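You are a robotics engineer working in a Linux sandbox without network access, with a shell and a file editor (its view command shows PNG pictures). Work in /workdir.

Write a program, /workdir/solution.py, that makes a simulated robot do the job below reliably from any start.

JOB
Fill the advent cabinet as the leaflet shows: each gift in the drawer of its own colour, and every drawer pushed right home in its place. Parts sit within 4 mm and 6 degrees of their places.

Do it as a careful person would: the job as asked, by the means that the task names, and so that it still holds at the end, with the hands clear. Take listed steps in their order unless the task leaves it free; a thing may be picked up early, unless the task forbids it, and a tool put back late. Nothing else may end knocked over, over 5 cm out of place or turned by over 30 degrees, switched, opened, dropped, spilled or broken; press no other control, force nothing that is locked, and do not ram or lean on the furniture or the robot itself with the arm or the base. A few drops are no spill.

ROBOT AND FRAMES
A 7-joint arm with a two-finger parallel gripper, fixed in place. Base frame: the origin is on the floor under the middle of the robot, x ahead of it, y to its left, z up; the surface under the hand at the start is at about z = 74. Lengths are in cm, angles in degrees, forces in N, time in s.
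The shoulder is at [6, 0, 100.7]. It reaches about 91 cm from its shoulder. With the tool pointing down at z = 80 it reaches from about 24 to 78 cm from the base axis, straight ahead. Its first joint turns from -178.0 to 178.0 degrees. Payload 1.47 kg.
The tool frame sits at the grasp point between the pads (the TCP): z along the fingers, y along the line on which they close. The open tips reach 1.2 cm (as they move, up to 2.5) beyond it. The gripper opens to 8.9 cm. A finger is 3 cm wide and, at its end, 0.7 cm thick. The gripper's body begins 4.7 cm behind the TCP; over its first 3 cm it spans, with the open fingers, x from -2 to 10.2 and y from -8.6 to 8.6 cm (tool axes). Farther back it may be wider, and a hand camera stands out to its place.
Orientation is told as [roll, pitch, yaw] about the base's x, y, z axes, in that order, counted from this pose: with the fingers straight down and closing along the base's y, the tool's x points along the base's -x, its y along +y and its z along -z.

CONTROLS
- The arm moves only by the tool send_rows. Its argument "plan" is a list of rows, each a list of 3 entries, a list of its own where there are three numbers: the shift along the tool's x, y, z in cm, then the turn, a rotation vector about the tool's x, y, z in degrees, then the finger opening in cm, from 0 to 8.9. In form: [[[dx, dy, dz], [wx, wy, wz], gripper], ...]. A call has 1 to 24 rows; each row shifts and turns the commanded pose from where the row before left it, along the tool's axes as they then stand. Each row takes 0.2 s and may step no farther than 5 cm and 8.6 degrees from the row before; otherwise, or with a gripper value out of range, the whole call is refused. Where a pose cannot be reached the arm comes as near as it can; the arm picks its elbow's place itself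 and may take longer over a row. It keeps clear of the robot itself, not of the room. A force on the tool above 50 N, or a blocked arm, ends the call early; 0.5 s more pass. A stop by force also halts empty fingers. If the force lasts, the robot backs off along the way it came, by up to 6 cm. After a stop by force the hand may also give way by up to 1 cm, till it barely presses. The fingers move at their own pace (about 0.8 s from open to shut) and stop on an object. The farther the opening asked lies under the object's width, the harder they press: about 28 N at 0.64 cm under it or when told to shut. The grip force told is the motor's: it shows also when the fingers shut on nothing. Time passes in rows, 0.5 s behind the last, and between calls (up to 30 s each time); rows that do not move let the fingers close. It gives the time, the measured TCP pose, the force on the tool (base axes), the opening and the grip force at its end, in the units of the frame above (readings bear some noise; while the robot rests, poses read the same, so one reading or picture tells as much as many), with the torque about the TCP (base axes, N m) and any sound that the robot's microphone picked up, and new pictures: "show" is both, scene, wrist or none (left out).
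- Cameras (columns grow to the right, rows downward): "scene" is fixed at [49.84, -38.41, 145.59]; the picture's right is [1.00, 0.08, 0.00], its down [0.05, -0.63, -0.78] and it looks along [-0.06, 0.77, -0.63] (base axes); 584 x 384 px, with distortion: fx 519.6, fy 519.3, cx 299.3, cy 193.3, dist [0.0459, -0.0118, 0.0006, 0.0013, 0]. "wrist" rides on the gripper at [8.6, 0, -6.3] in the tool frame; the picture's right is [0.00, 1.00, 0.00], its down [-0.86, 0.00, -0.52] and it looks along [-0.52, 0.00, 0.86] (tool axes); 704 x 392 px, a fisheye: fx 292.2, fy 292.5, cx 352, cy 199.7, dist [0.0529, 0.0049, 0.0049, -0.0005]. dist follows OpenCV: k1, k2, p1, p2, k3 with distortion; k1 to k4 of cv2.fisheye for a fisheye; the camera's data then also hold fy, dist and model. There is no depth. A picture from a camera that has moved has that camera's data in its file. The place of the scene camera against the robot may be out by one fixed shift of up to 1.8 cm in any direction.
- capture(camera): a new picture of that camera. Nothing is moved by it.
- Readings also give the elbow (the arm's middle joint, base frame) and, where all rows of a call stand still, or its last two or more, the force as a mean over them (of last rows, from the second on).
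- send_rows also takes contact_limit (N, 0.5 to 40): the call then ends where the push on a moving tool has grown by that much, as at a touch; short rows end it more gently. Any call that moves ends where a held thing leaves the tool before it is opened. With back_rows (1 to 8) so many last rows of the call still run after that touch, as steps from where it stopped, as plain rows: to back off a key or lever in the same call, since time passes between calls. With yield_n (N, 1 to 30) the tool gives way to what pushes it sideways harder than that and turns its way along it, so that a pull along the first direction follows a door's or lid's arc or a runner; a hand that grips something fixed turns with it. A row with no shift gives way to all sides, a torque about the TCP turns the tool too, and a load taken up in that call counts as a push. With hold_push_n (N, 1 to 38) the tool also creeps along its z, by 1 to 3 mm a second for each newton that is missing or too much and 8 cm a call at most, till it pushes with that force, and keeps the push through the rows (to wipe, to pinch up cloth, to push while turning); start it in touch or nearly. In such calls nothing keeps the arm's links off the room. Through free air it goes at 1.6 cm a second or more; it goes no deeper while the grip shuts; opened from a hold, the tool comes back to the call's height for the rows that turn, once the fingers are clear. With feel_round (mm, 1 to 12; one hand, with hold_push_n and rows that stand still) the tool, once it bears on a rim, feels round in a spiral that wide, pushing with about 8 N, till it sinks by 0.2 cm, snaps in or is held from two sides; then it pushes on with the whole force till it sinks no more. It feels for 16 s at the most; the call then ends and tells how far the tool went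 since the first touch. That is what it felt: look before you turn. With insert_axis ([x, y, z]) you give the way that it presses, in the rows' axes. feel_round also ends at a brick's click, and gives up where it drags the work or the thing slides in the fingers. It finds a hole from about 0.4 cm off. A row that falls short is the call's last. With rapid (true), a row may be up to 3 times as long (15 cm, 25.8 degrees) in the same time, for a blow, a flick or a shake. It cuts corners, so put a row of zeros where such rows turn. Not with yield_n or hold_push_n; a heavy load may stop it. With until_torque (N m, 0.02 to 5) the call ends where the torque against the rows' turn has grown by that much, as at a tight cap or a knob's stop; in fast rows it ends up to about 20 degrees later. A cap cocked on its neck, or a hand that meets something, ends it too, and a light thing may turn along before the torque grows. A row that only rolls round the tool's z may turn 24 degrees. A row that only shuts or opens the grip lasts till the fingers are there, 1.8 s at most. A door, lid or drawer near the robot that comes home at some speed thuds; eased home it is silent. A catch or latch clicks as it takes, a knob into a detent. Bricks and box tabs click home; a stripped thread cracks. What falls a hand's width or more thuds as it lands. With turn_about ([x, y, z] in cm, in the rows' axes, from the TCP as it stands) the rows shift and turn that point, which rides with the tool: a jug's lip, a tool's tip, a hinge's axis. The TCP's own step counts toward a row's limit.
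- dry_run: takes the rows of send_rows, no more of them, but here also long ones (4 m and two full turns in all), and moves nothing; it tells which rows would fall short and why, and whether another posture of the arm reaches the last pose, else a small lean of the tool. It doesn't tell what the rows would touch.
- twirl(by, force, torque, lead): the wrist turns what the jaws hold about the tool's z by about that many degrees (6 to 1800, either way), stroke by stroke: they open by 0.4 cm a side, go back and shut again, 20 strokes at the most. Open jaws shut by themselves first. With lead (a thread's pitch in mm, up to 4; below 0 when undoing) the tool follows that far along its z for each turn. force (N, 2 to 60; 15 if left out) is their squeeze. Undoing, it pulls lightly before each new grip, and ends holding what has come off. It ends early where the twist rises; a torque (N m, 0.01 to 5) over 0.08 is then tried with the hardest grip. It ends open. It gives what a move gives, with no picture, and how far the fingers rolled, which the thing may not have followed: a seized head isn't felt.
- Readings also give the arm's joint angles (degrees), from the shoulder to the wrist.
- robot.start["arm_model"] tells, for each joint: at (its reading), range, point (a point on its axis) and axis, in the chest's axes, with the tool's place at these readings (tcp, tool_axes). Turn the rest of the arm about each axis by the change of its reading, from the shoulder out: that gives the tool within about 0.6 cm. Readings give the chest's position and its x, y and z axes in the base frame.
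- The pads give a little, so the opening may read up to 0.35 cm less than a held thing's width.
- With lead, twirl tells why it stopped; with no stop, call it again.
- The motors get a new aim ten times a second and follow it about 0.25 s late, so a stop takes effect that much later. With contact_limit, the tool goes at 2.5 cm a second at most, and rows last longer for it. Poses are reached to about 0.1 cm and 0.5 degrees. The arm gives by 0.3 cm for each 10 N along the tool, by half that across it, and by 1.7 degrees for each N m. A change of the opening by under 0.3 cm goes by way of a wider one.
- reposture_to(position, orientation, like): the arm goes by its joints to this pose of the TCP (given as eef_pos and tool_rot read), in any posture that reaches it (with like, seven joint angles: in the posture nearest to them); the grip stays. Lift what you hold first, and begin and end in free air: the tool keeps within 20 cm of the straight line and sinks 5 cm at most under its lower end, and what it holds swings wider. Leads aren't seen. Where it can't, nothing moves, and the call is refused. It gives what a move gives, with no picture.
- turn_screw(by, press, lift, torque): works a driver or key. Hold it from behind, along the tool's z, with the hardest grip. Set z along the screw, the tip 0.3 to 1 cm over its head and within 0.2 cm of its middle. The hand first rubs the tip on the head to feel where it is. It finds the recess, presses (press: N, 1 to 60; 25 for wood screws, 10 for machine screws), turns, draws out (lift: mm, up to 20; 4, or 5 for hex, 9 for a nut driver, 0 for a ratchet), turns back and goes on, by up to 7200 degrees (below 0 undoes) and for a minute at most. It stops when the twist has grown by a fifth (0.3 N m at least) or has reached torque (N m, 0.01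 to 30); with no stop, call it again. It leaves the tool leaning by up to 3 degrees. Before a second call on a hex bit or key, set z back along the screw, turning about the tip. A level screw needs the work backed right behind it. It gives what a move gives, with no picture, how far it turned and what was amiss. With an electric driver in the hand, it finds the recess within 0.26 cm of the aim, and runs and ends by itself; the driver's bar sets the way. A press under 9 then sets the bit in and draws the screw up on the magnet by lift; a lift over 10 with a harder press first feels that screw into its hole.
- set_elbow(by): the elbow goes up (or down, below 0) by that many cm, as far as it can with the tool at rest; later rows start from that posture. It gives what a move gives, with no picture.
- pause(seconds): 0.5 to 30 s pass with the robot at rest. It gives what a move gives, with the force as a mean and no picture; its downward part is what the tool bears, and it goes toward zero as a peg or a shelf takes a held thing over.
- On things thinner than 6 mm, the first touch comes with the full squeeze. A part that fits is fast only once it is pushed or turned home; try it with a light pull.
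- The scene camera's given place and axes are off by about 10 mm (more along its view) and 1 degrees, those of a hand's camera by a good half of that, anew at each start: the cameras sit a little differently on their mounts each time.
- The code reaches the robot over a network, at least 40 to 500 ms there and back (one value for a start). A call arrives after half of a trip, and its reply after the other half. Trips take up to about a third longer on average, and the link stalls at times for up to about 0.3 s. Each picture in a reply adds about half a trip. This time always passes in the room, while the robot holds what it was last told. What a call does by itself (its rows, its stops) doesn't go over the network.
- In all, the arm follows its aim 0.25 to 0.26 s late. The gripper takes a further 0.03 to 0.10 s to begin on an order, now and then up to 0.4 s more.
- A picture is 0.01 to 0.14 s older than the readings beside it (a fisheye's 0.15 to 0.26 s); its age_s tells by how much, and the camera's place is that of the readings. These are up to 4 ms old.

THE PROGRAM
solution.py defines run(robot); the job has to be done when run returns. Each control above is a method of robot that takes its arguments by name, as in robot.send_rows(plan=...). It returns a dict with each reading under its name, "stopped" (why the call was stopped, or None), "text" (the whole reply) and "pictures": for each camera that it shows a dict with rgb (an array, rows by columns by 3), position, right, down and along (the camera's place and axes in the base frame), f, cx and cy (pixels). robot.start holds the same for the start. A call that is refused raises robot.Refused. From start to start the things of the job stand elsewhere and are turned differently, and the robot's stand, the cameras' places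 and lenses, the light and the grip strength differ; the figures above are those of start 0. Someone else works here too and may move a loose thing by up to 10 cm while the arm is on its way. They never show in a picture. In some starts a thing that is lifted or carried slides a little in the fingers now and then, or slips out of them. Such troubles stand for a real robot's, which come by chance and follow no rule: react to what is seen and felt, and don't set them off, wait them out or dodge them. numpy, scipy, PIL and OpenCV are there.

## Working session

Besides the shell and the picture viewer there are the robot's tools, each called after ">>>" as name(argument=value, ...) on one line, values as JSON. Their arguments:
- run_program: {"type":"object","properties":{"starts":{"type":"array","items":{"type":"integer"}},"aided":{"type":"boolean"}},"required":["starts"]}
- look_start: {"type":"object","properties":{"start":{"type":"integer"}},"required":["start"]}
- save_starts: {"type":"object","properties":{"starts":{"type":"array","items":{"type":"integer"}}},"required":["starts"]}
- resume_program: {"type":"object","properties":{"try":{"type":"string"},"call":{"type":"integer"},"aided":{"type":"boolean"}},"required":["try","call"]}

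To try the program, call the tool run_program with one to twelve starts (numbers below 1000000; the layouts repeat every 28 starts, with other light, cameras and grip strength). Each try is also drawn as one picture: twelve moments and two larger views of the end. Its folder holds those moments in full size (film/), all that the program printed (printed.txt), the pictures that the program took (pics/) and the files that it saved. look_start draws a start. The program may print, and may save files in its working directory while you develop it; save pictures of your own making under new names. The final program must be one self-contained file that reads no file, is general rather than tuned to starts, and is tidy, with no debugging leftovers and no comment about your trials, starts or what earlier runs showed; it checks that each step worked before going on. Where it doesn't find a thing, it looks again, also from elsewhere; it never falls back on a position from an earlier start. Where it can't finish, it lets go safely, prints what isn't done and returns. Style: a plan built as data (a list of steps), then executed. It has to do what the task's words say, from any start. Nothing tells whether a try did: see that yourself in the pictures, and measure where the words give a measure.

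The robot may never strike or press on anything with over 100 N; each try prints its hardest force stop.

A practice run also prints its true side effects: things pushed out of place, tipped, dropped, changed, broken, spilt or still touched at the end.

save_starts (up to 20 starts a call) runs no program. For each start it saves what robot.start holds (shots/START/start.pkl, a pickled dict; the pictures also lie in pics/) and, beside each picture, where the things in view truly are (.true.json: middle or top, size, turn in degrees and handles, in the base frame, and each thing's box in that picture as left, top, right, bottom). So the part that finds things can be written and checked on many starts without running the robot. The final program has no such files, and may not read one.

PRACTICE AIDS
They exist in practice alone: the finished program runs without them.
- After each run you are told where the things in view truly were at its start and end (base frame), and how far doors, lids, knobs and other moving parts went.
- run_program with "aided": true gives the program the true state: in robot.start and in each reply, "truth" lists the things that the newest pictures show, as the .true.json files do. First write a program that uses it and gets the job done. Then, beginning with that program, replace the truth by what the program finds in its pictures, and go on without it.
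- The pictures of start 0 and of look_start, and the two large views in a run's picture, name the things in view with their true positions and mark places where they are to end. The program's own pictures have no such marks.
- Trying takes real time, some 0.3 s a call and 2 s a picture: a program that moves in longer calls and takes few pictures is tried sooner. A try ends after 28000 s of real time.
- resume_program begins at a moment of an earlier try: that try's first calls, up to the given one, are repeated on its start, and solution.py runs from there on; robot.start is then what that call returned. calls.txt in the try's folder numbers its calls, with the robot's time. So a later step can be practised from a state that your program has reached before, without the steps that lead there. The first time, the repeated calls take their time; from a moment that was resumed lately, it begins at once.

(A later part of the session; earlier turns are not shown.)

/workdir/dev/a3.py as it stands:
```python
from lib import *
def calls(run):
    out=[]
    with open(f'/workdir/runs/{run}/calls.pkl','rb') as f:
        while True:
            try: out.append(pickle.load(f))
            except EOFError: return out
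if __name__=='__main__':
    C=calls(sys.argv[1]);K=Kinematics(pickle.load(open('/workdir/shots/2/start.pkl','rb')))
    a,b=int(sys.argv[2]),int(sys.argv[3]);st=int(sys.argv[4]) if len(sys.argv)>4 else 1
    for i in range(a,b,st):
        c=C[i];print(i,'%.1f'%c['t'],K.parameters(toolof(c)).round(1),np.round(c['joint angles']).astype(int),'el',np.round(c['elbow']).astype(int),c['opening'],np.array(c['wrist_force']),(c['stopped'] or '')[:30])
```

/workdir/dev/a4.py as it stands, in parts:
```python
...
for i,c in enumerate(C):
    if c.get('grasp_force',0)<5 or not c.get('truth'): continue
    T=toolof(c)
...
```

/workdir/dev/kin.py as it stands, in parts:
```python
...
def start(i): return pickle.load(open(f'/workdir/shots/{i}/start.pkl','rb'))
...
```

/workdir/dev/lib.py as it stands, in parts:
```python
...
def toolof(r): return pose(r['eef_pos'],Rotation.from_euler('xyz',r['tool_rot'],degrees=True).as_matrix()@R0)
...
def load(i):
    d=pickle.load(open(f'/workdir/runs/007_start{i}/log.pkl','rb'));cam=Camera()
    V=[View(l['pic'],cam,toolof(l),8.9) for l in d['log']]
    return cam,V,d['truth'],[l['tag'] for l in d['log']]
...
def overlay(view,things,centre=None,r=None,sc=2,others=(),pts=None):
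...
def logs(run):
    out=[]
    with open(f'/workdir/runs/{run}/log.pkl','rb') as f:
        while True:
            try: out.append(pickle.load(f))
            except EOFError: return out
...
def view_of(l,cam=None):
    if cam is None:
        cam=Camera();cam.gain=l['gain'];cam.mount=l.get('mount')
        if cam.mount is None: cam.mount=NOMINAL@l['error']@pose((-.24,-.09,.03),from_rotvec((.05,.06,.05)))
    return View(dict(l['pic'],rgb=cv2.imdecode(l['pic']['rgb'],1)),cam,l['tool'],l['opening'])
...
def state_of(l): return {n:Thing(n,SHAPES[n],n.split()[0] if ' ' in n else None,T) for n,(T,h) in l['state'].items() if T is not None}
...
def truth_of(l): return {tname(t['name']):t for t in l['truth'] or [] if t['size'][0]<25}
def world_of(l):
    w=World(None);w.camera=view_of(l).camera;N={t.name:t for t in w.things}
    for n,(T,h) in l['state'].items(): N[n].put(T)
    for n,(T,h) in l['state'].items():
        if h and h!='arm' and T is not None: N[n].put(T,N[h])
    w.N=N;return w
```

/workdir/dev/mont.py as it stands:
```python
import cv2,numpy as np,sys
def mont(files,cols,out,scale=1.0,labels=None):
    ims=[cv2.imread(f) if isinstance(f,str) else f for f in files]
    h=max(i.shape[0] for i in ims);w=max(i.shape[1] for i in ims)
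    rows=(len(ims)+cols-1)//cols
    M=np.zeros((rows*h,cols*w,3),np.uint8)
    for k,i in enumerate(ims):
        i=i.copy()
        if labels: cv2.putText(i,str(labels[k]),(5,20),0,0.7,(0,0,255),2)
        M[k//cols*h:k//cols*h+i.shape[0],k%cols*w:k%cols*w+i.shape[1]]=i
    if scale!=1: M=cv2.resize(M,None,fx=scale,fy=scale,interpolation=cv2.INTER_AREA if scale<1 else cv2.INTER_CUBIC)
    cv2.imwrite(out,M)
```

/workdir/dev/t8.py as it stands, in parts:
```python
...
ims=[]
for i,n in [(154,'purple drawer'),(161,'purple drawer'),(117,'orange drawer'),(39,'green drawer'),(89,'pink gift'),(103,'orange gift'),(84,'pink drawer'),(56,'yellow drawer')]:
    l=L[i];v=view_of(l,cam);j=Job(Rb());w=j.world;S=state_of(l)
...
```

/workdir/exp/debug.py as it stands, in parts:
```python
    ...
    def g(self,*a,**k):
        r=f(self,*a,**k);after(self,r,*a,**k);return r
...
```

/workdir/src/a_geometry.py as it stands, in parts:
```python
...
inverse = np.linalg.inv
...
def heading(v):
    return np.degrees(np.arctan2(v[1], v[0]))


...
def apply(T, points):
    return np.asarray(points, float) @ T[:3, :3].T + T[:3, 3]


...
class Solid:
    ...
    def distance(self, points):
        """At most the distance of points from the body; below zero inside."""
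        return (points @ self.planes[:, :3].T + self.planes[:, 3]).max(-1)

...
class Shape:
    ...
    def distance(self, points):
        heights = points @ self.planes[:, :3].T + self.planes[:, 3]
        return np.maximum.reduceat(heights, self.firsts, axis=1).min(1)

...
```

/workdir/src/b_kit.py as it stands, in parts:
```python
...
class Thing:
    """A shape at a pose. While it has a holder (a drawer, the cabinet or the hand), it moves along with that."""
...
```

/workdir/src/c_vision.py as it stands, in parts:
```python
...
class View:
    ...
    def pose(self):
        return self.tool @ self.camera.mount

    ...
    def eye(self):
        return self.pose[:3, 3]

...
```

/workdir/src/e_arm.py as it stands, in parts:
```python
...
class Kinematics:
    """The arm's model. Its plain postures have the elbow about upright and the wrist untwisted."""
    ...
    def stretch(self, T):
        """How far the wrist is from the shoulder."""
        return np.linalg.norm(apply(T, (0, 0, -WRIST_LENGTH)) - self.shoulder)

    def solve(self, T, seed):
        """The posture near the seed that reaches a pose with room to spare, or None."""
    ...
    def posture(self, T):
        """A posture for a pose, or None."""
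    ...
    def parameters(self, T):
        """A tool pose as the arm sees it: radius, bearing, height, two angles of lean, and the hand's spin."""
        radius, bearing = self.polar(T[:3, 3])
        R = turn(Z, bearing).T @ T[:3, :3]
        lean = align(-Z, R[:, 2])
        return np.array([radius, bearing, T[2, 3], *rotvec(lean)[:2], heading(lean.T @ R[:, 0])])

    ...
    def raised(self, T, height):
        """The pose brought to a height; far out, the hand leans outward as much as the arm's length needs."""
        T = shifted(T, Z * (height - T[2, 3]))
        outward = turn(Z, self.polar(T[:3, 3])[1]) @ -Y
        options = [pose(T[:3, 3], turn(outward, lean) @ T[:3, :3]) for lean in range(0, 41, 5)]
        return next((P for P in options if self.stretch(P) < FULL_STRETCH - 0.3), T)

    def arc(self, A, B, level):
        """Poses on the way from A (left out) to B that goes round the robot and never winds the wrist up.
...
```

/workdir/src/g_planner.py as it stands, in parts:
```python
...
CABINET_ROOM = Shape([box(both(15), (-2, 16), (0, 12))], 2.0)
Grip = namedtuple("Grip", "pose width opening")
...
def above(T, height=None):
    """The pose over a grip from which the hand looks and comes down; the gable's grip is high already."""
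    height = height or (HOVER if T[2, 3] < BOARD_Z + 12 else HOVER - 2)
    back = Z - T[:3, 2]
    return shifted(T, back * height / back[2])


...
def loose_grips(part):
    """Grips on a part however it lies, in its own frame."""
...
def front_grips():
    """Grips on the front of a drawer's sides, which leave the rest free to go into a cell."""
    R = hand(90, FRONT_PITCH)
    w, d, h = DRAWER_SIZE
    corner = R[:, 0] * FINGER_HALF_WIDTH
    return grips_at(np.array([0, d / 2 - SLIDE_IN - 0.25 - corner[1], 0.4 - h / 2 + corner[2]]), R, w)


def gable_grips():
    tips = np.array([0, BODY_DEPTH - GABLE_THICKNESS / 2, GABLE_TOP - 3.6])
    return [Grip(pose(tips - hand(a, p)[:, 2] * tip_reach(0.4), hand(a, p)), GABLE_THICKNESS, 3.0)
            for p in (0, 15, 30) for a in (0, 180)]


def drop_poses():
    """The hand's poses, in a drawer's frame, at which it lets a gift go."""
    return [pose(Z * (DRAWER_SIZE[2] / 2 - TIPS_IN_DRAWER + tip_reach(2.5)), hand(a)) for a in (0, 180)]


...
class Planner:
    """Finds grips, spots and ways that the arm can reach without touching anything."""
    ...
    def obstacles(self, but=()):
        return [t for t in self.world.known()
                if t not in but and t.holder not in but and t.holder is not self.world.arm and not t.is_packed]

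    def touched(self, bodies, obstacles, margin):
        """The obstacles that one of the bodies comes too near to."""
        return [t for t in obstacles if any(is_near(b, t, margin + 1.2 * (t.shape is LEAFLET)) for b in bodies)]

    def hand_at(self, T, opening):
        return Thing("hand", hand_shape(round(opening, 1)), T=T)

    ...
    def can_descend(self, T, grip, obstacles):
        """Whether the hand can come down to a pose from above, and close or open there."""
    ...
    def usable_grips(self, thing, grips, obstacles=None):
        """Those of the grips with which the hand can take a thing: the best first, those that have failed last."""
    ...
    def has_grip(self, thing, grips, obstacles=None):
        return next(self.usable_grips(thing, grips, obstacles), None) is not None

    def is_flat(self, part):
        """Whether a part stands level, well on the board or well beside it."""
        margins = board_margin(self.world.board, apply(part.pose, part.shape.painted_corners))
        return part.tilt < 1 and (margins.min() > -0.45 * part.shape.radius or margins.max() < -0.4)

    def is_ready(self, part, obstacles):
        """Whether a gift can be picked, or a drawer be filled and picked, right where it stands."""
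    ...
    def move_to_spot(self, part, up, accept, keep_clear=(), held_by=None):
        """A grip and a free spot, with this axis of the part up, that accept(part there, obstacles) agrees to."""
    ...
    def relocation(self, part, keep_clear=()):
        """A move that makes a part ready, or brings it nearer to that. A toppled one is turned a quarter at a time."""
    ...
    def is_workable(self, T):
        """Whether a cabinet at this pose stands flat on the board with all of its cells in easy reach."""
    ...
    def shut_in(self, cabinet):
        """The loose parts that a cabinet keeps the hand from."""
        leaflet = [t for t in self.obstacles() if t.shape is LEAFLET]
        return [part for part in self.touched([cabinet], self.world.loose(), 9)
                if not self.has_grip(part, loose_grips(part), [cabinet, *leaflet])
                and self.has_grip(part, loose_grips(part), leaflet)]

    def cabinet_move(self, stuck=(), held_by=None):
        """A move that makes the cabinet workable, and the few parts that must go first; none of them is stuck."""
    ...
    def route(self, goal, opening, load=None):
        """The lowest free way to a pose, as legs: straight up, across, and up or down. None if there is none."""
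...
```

View /tmp/v.png

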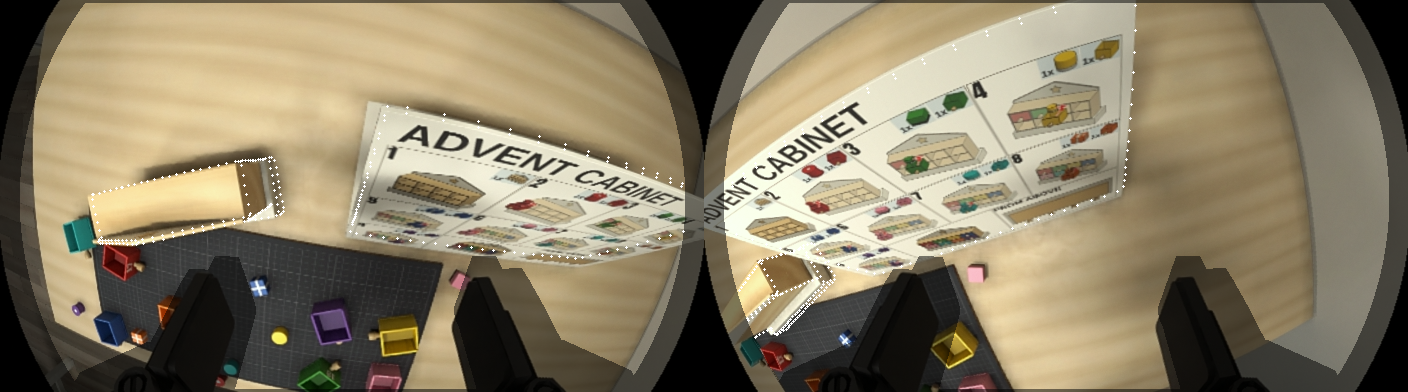

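```bash
cd /workdir/dev && cat >> lib.py <<'E'
def planner_of(l,i=0):
    w=world_of(l);st=pickle.load(open(f'/workdir/shots/{i%28}/start.pkl','rb'));K=Kinematics(st)
    w.arm=type('A',(),dict(pose=l['tool'],opening=l['opening']))();return w,K,Planner(K,w)
E
python - <<'E' 2>&1 | head -70
from lib import *
w,K,P=planner_of(logs('018_start16')[8],16);g=w.N['pink gift'];leaf=w.leaflet
def gap(T,op,t): 
    h=P.hand_at(T,op);return min(a.shape.distance(apply(inverse(a.pose)@b.pose,b.shape.points)).min() for a,b in ((h,t),(t,h)))
rows=[]
for gr in P.usable_grips(g,loose_grips(g),[]):
    T=g.pose@gr.pose;rows.append((round(gap(T,gr.opening,leaf),2),round(gap(above(T),gr.opening,leaf),1),gr.opening,K.parameters(T).round()))
for r in sorted(rows,key=lambda r:-r[0])[:5]: print(r)
c=w.cabinet
for gr in gable_grips():
    T=c.pose@gr.pose;print(K.parameters(T).round(),'stretch %.1f %.1f'%(K.stretch(T),K.stretch(above(T))),K.posture(T) is not None,P.can_descend(T,gr,[leaf]),round(gap(T,3,leaf),1))
print('--- 13')
L=logs('018_start13');w,K,P=planner_of(L[7],13);print(P.is_workable(w.cabinet.pose),[t.name for t in P.shut_in(w.cabinet)])
m,crowd=P.cabinet_move(P.shut_in(w.cabinet));print([t.name for t in crowd],m.target[:3,3])
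room=Thing("room", CABINET_ROOM, T=m.target)
for p in crowd:
    r=P.relocation(p,[room]);T=p.pose@r.grip.pose;print(p.name,K.parameters(T).round(),P.route(above(T),r.grip.opening) is not None,K.posture(above(T)))
    way=K.arc(w.arm.pose,K.raised(above(T),103),False);q=K.posture(w.arm.pose)
    for W in way:
        q2=K.solve(W,q)
        if q2 is None: print('fails at',K.parameters(W).round(),q.round());break
        q=q2
print('--- blue');w,K,P=planner_of(L[63],13);d=w.N['blue drawer'];print(d.place,heading(d.pose[:3,0]),d.tilt,P.is_flat(d),P.is_ready(d,P.obstacles([d])))
ob=P.obstacles([d]);print(P.has_grip(d,front_grips()[:1],ob),P.has_grip(d,[Grip(T,2.5,3.4) for T in drop_poses()],ob),[t.name for t in P.touched([d],ob,1.0)])
print('ready spot',P.move_to_spot(d,Z,P.is_ready));print(P.relocation(d).target)
cv2.imwrite('/tmp/v.png',__import__('top').top(w))
E
```

```text
(np.float64(1.5), np.float64(5.1), np.float64(3.3), array([ 58.,  36.,  77.,  44., -10.,  78.]))
(np.float64(1.49), np.float64(5.5), np.float64(4.1), array([58., 37., 77., 29., -7., 77.]))
(np.float64(1.49), np.float64(5.5), np.float64(4.1), array([  58.,   37.,   77.,   29.,   -7., -103.]))
(np.float64(1.49), np.float64(5.2), np.float64(4.1), array([ 58.,  36.,  77.,  44., -10.,  78.]))
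(np.float64(1.45), np.float64(6.1), np.float64(4.1), array([ 58.,  37.,  77.,  -3., -15., 167.]))
[70. 72. 91.  2.  2. 81.] stretch 72.7 74.0 False False 13.9
[ 70.  72.  91.   2.   2. -99.] stretch 72.7 74.0 False False 10.8
[70. 71. 90. 17. -0. 81.] stretch 71.8 73.0 True False 10.4
[ 70.  72.  91. -13.   4. -99.] stretch 73.9 75.2 False False 12.0
[70. 71. 90. 32. -2. 81.] stretch 71.2 72.3 True False 6.9
[ 71.  73.  90. -27.   7. -99.] stretch 75.2 76.6 False False 13.3
--- 13
True ['green gift']
['purple drawer', 'teal gift'] [65.99 18.99 74.9 ]
purple drawer [ 56.  10.  79.  -3. -15. 169.] False [  11.4    14.41   -0.17  122.32   -6.29   28.73 -163.  ]
fails at [ 55.  11. 103.  -3. -15. 169.] [  15.    1.   -0.  110.   -4.   53. -157.]
teal gift [ 63.   5.  78.  14.   6. -65.] True [-0.78 46.59  0.07 67.58 13.46 73.87 55.49]
--- blue
[49.79 12.65 76.7 ] -73.8870190803641 0.0 True False
False True []
ready spot None
[[ 0.28  0.96  0.   49.79]
 [-0.96  0.28  0.   12.65]
 [ 0.    0.    1.   76.7 ]
 [ 0.    0.    0.    1.  ]]
```

```bash
cd /workdir && f(){ awk -v a=$2 -v b=$3 '{if(match($0,/^    \[[0-9]+/)){p=substr($0,6,RLENGTH-5)+0}; if(p>=a&&p<=b)print}' runs/$1/printed.txt | cut -c1-150; }; echo 24; f 018_start24 17 22; echo 22; f 018_start22 33 37;  echo 21; f 018_start21 40 42; echo 23; f 018_start23 27 30; cat > dev/pr.sh <<'E'
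awk -v a=$2 -v b=$3 '{if(match($0,/^    \[[0-9]+/)){p=substr($0,6,RLENGTH-5)+0}; if(p>=a&&p<=b)print}' /workdir/runs/$1/printed.txt | cut -c1-${4:-150}
E
chmod +x dev/pr.sh
```

```text
24
    [17 c92] cab [-0.01 -0.  ] -0.07 sup 0.82
    [17 c92] load red drawer 0.07 0.0 [2.27 0.03 2.98]
    [17 c92] seat red gift [0.14 0.15] 0 sc 0.96
    [17 c96] cell True [ 0.14 -0.85 -0.4 ] q [124.  30. -55. 126.  42.  12.  -6.]
push the red drawer home
    [17 c102] t263 row 9: touch  F [-0.3 -0.7 -0.4] q  push_home
    [18 c104] cab [-0.   -0.03] 0.10 sup 0.82
    [18 c104] home red drawer True -0.04 0.78
put the green gift into its drawer
    [18 c108] reposture
    [19 c112] t285 row 9: touch  F [ 0.   0.1 -0.1] q  feel_down
  the fingers met something on their way to the green drawer
put the green gift into its drawer
    [21 c121] t309 row 8: touch  F [-0.4 -0.2  1.3] q  feel_down
  the fingers met something on their way to the green drawer
put the green gift into its drawer
22
    [33 c186] find blue gift [-31.58  -3.84  74.91] tilt 0 [ 0.45 -0.07  0.15  0.86]
    [33 c191] reposture
    [34 c192] NOT FOUND blue gift 1
  the blue gift is no longer where it was
    [35 c197] find blue gift [ 5.31 54.24 74.91] tilt 0 [0.65 0.06 0.18 0.71]
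put the blue gift into its drawer
    [36 c200] find blue gift [-32.31  -4.95  74.91] tilt 0 [ 0.41 -0.03  0.14  1.  ]
    [36 c205] reposture
    [37 c206] NOT FOUND blue gift 1
  the blue gift is no longer where it was
    [37 c211] reposture
21
    [40 c225] NOT FOUND blue gift 1
  the blue gift is no longer where it was
    [41 c228] find blue gift [32.98 43.33 75.81] tilt 0 [ 0.7  -0.04  0.16  1.  ]
put the blue gift into its drawer
    [41 c231] reposture
    [42 c236] picked blue gift op 2.22 of 2.20 [51. 58. 80.  0.  0. -4.]
23
    [27 c100] picked green drawer op 4.81 of 4.80 [ 50.  40.  81.   0.  -0. -87.]
    [27 c102] t266 row 12: touch  F [ 1.2 -0.1  0.4] q  feel_down
    [27 c104] set down [49.95 36.71 76.7 ]
    [28 c107] NOT FOUND green gift 1
  the green gift is no longer where it was
    [29 c110] NOT FOUND green gift 1
    [30 c112] NOT FOUND green gift 1
```

```bash
cd /workdir/dev && python - <<'E' 2>&1 | head -40
from lib import *
ims=[]
def crop(run,k,name,r=50,at=None):
    L=logs(run);l=L[k];v=view_of(l);S=state_of(l);S1=state_of(L[k+1]);t=truth_of(l).get(name);e=S1.get(name) or S.get(name)
    print(run,k,l['tag'],name,t and (t['centre'],t['yaw'],t['tilt']),e and (e.place,round(heading(e.pose[:3,0])),round(e.tilt)))
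    ims.append(cv2.resize(overlay(v,[e] if e else [],t['centre'] if t else e.place,r,3),(260,260)))
    return v
crop('018_start24',19,'green drawer',80);crop('018_start24',21,'green drawer',80);crop('018_start21',40,'blue gift');crop('018_start23',28,'green gift');crop('018_start22',33,'blue gift')
a=np.hstack(ims)
b=np.hstack([overlay(view_of(logs(r)[k]),[],sc=1) for r,k in (('018_start22',33),('018_start21',40))]);b=cv2.resize(b,(1300,362))
cv2.imwrite('/tmp/v.png',np.vstack([a,b]))
from a3 import calls
for i,c in enumerate(calls('018_start24')[108:114],108): print(i,c['by'][-4:-1],c['t'],c['eef_pos'],c['tool_rot'],c['wrist_force'],c['opening'],c['stopped'])
E
```

```text
018_start24 19 reach_for>inspect>look green drawer ([39.5, 37.4, 76.7], -128.0, 0) (array([40.17, 36.86, 76.7 ]), -127, 0)
018_start24 21 reach_for>inspect>look green drawer ([39.5, 37.4, 76.7], -128.0, 0) (array([40.34, 36.77, 76.7 ]), -127, 0)
018_start21 40 reach_for>inspect>look blue gift ([32.9, 43.3, 75.8], 54.0, 0) (array([62.23, 15.25, 74.91]), -2, 0)
018_start23 28 reach_for>inspect>look green gift ([58.6, 66.2, 74.9], 36.0, 0) (array([42.24, 32.03, 75.8 ]), 44, 0)
018_start22 33 reach_for>inspect>look blue gift ([5.2, 54.3, 74.9], 16.0, 0) (array([-31.58,  -3.84,  74.91]), 11, 0)
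108 ['reach_for', 'travel', 'straighten'] 277.0 [38.52, 38.07, 102.06] [-0.3, 30.3, 142.2] [-0.4, 0.1, -0.1] 5.72 None
109 ['straighten', 'move', 'follow'] 278.3 [38.53, 38.18, 86.11] [0.2, 30.1, 142.7] [-0.4, 0.2, -0.1] 5.72 None
110 ['look', 'picture', 'rest'] 279.1 [38.48, 38.15, 86.08] [0.3, 30.0, 142.8] [0.0, -0.6, 0.2] 5.72 None
111 ['pick', 'move', 'follow'] 282.3 [38.46, 38.2, 85.77] [-0.1, 30.3, 142.6] [-0.3, -0.8, 0.1] 5.72 None
112 ['feel_down', 'move', 'follow'] 284.6 [39.08, 37.64, 82.7] [-0.5, 30.1, 142.4] [0.0, 0.1, -0.1] 5.72 stopped in row 9: the force on the tool changed by as much as was asked; the commanded pose now lies on the row's line, as far along as the tool got
113 ['pick', 'move', 'follow'] 285.6 [38.53, 38.25, 85.78] [0.2, 30.0, 142.7] [0.0, -0.2, -1.1] 5.72 None
```

View /tmp/v.png

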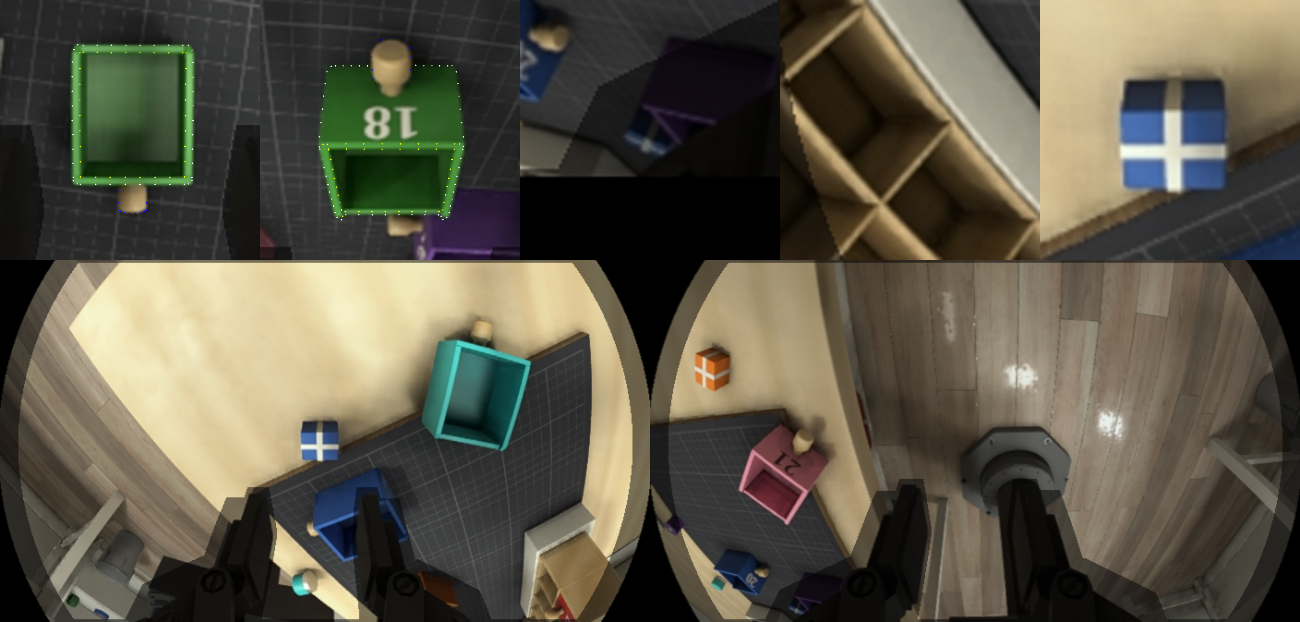

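```bash
cd /workdir/dev && python - <<'E' 2>&1 | head -60
from lib import *
from a3 import calls
L=logs('018_start24');w,K,P=planner_of(L[21],24)
for i,c in enumerate(calls('018_start24')[:200]):
    if c['stopped'] and c['by'][-4:-1]==['feel_down','move','follow'] and 'pick' in c['by'] and i>100:
        T=toolof(c);h=P.hand_at(T,c['opening']);out=[]
        for t in P.obstacles():
            if np.linalg.norm(t.place-T[:3,3])>30: continue
            p=apply(inverse(T)@t.pose,t.shape.points);d=h.shape.distance(p);out.append((round(d.min(),2),t.name,p[d.argmin()].round(1)))
        print(i,K.parameters(T).round(),c['opening'],sorted(out,key=lambda o:o[0])[:2])
for run,name in (('018_start21','blue gift'),('018_start23','green gift'),('018_start22','blue gift')):
    L=logs(run);last=None
    for k,l in enumerate(L[:42]):
        T=l['state'][name][0];s=None if T is None else tuple(T[:2,3].round())
        if s!=last and k: print(run,k-1,L[k-1]['tag'],s,'eye',view_of(L[k-1]).eye.round());last=s
E
```

```text
112 [ 50.  49.  83. -30.  -2. -86.] 5.72 [(np.float64(0.65), 'cabinet', array([ 2.2, -6.9, -3.1])), (np.float64(1.18), 'green drawer', array([-2.6,  2.4,  3.3]))]
121 [ 50.  50.  83. -30.  -2.  92.] 5.65 [(np.float64(0.71), 'cabinet', array([-1.8,  7. , -3.1])), (np.float64(1.41), 'green drawer', array([ 2.1, -2.5,  3.6]))]
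130 [ 50.  48.  83. -30.  -2.  94.] 5.67 [(np.float64(0.54), 'cabinet', array([-2. ,  6.8, -3.1])), (np.float64(1.25), 'green drawer', array([ 2.7, -2.1,  3.3]))]
139 [ 50.  49.  83. -30.  -2. -87.] 5.69 [(np.float64(0.65), 'cabinet', array([ 2.1, -6.8, -3. ])), (np.float64(1.28), 'green drawer', array([-2.6,  2.4,  3.4]))]
148 [ 50.  50.  83. -30.  -1.  92.] 5.68 [(np.float64(0.73), 'cabinet', array([-2.1,  7. , -3.6])), (np.float64(1.51), 'green drawer', array([2. , 2.4, 3.6]))]
157 [ 50.  49.  83. -30.  -2.  94.] 5.67 [(np.float64(0.53), 'cabinet', array([-2. ,  6.7, -3. ])), (np.float64(1.29), 'green drawer', array([ 2.7, -2.5,  3.4]))]
166 [ 50.  49.  83. -30.  -2. -86.] 5.67 [(np.float64(0.64), 'cabinet', array([ 1.3, -6.9, -3.5])), (np.float64(1.34), 'green drawer', array([-2.6,  2.4,  3.5]))]
175 [ 50.  50.  83. -30.  -1.  92.] 5.68 [(np.float64(0.71), 'cabinet', array([-1.8,  7. , -3.2])), (np.float64(1.48), 'green drawer', array([ 2. , -2.5,  3.6]))]
018_start21 6 run>survey>views_from (np.float64(33.0), np.float64(43.0)) eye [ 36.  34. 112.]
018_start21 37 reach_for>inspect>look (np.float64(46.0), np.float64(-26.0)) eye [38. 50. 92.]
018_start21 38 reach_for>inspect>look (np.float64(55.0), np.float64(-4.0)) eye [ 53. -31.  91.]
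018_start21 39 reach_for>inspect>look (np.float64(62.0), np.float64(15.0)) eye [63. -4. 91.]
018_start21 40 reach_for>inspect>look None eye [70. 15. 91.]
018_start23 6 run>survey>views_from (np.float64(59.0), np.float64(66.0)) eye [ 36.  34. 113.]
018_start23 9 move_cabinet>see_cabinet>look (np.float64(42.0), np.float64(32.0)) eye [ 43.  40. 105.]
018_start23 28 reach_for>inspect>look None eye [49. 25. 92.]
018_start23 34 regroup>search>views_from (np.float64(58.0), np.float64(66.0)) eye [ 19.  72. 116.]
018_start22 6 run>survey>views_from (np.float64(5.0), np.float64(54.0)) eye [ 36.  34. 112.]
018_start22 33 reach_for>inspect>look (np.float64(-32.0), np.float64(-4.0)) eye [ 3. 64. 91.]
018_start22 34 reach_for>inspect>look None eye [-31.  -1.  95.]
018_start22 35 regroup>search>views_from (np.float64(5.0), np.float64(54.0)) eye [ 36.  35. 114.]
018_start22 36 reach_for>inspect>look (np.float64(-32.0), np.float64(-5.0)) eye [ 3. 63. 92.]
018_start22 37 reach_for>inspect>look None eye [-33.  -3.  95.]
018_start22 38 regroup>search>views_from (np.float64(5.0), np.float64(54.0)) eye [ 36.  35. 114.]
018_start22 39 reach_for>inspect>look (np.float64(-32.0), np.float64(-5.0)) eye [ 3. 63. 92.]
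018_start22 40 reach_for>inspect>look None eye [-31.  -6.  96.]
```

```bash
cd /workdir/dev && python - <<'E' 2>&1 | head -60
from lib import *
from a3 import calls
ims=[]
def crop(run,k,name,r=130):
    L=logs(run);l=L[k];v=view_of(l);S=state_of(l);S1=state_of(L[min(k+1,len(L)-1)]);t=truth_of(l).get(name);e=S.get(name);g=truth_of(l).get(name.replace('drawer','gift'))
    print(run,k,l['tag'],name,t and (t['centre'],t['yaw'],t['tilt']),'prior',e and (apply(e.pose,(0,-.9,0)),round(heading(e.pose[:3,0])),round(e.tilt)),'gift',g and (g['centre'],g['tilt']))
    ims.append(cv2.resize(overlay(v,[e] if e else [],t['centre'] if t else e.place,r,2),(330,330)))
crop('018_start14',23,'green drawer');crop('018_start18',33,'yellow drawer');crop('018_start18',36,'yellow drawer');crop('018_start20',15,'red drawer')
crop('018_start17',26,'green drawer',50);crop('018_start17',42,'green drawer',80);crop('018_start16',23,'green drawer',80);crop('018_start16',22,'green drawer',80)
cv2.imwrite('/tmp/v.png',np.vstack([np.hstack(ims[:4]),np.hstack(ims[4:])]))
for run,a,b in (('018_start20',77,85),('018_start17',152,160)):
  for i,c in enumerate(calls(run)[a:b],a): print(i,c['by'][-4:-1],c['t'],c['eef_pos'],c['tool_rot'],c['wrist_force'],c['opening'],c['grasp_force'],c['stopped'])
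E
./pr.sh 018_start17 24 26;./pr.sh 018_start16 22 26
```

```text
018_start14 23 slide_in>try_cell>look green drawer ([27.5, 48.1, 84.5], -45.0, 2) prior (array([27.44, 48.01, 84.55]), -45, 0) gift ([29.2, 49.5, 83.9], 2)
018_start18 33 slide_in>try_cell>look yellow drawer ([20.6, 47.8, 82.7], -46.0, 0) prior (array([20.56, 47.84, 84.53]), -45, 0) gift ([22.1, 49.3, 82.3], 0)
018_start18 36 slide_in>try_cell>look yellow drawer ([20.6, 47.8, 82.6], -46.0, 3) prior (array([20.31, 47.72, 83.72]), -45, 1) gift ([22.1, 49.2, 82.1], 3)
018_start20 15 slide_in>try_cell>look red drawer ([30.7, 44.9, 82.7], -45.0, 0) prior (array([30.82, 45.1 , 84.46]), -45, 0) gift ([31.9, 46.1, 82.2], 0)
018_start17 26 run>regroup>views_from green drawer ([34.6, 48.4, 76.7], -59.0, 0) prior None gift ([36.6, 49.1, 76.2], 0)
018_start17 42 reach_for>inspect>look green drawer ([34.6, 48.4, 76.7], -59.0, 0) prior (array([34.57, 48.35, 76.7 ]), -60, 0) gift ([36.6, 49.1, 76.2], 0)
018_start16 23 reach_for>inspect>look green drawer ([25.1, 33.6, 76.7], 97.0, 0) prior (array([25.1 , 33.66, 76.7 ]), 97, 0) gift ([24.1, 34.3, 76.2], 0)
018_start16 22 reach_for>inspect>look green drawer ([25.1, 33.6, 76.7], 97.0, 0) prior (array([25.08, 33.63, 76.7 ]), 97, 0) gift ([24.2, 33.4, 84.4], 1)
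77 ['pick', 'settle', 'follow'] 226.7 [27.3, 54.11, 77.97] [-0.1, 29.9, 102.8] [-0.8, 0.4, 0.6] 6.52 0.1 None
78 ['pick', 'set_grip', 'rest'] 228.3 [27.32, 54.13, 77.96] [-0.1, 30.0, 102.8] [0.3, -0.2, -0.7] 4.79 24.9 None
79 ['pick', 'move', 'follow'] 229.7 [27.29, 54.12, 79.83] [-0.1, 29.9, 102.8] [-0.2, -0.3, 0.2] 4.79 25.1 None
80 ['travel', 'move', 'follow'] 236.1 [27.7, 51.61, 91.62] [-0.1, 30.1, 130.4] [0.0, -0.7, 0.4] 4.79 25.5 None
81 ['travel', 'move', 'follow'] 241.6 [28.57, 46.97, 91.81] [0.0, 30.3, -178.2] [-0.7, 0.0, 0.0] 4.79 24.3 None
82 ['travel', 'move', 'follow'] 247.2 [28.94, 43.25, 87.04] [0.1, 30.1, -135.3] [1.3, 0.2, -0.2] 4.79 24.7 None
83 ['travel', 'move', 'follow'] 248.2 [29.05, 43.3, 85.72] [0.1, 30.2, -135.3] [-0.2, -1.1, -0.1] 4.79 24.7 None
84 ['look', 'picture', 'rest'] 249.2 [28.99, 43.3, 85.72] [0.1, 30.1, -135.3] [0.0, 0.3, -0.5] 4.79 24.8 None
152 ['pick', 'move', 'follow'] 413.8 [42.17, 28.06, 85.04] [-0.4, 29.9, -98.3] [0.5, 0.5, -1.2] 6.46 0.2 None
153 ['feel_down', 'move', 'follow'] 418.2 [42.52, 30.15, 78.02] [0.1, 29.9, -97.9] [-0.1, -0.1, 0.1] 6.46 0.1 None
154 ['pick', 'set_grip', 'rest'] 419.8 [42.51, 30.15, 78.05] [0.1, 29.9, -97.9] [0.2, 0.3, -0.7] 4.8 27.8 None
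155 ['pick', 'move', 'follow'] 421.1 [42.49, 30.12, 79.87] [0.1, 29.9, -97.9] [0.0, 0.2, 0.5] 4.8 27.8 None
156 ['travel', 'move', 'follow'] 426.5 [32.53, 48.76, 82.78] [-0.2, 30.0, -118.8] [-1.0, 0.5, -1.2] 0.0 21.9 stopped in row 22: the held thing left the tool; the commanded pose is now the measured one
157 ['move', 'set_grip', 'rest'] 428.3 [32.75, 48.62, 82.74] [-0.1, 30.0, -119.0] [0.6, -0.4, -1.2] 6.41 0.0 None
158 ['travel', 'move', 'follow'] 431.5 [29.89, 43.35, 99.13] [-0.2, 25.0, -118.7] [0.1, 0.7, -0.2] 6.41 0.2 None
159 ['travel', 'set_grip', 'rest'] 433.1 [29.88, 43.36, 99.12] [-0.1, 25.0, -118.7] [-0.8, -0.1, 0.2] 8.85 0.0 None
    [24 c149] seat green gift [0.03 0.13] 0 sc 0.90
slide the green drawer into its cell
    [25 c151] seat green gift [-0.    0.13] -1 sc 0.94
    [25 c155] picked green drawer op 4.8 of 4.80 [ 47.  39.  80.  20. -22.  43.]
    [25 c156] t426 row 22: the held thing left the tool  F [-1.   0.5 -1.2] q  travel
  the green drawer slipped out of the fingers
    [25 c160] reposture
    [26 c161] find orange gift [33.77 52.31 75.81] tilt 0 [ 0.67 -0.24  0.03  1.  ]
    [26 c161] NOT FOUND green gift 1
    [22 c71] load green gift 0.17 0.0 [-0.19 -0.    2.58]
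centre the green gift
    [23 c78] seat green gift [ 0.87 -0.3 ] -2 sc 0.60
    [23 c81] t227 row 10: touch  F [-0.2  0.6  0.9] q  feel_down
  the green gift doesn't show in its drawer
centre the green gift
    [25 c89] seat green gift [0.8 0. ] -3 sc 0.94
    [25 c92] t259 row 10: touch  F [-0.1  0.   0.7] q  feel_down
    [26 c97] seat green gift [-0.17  0.07] 0 sc 0.89
put the yellow gift into its drawer
```

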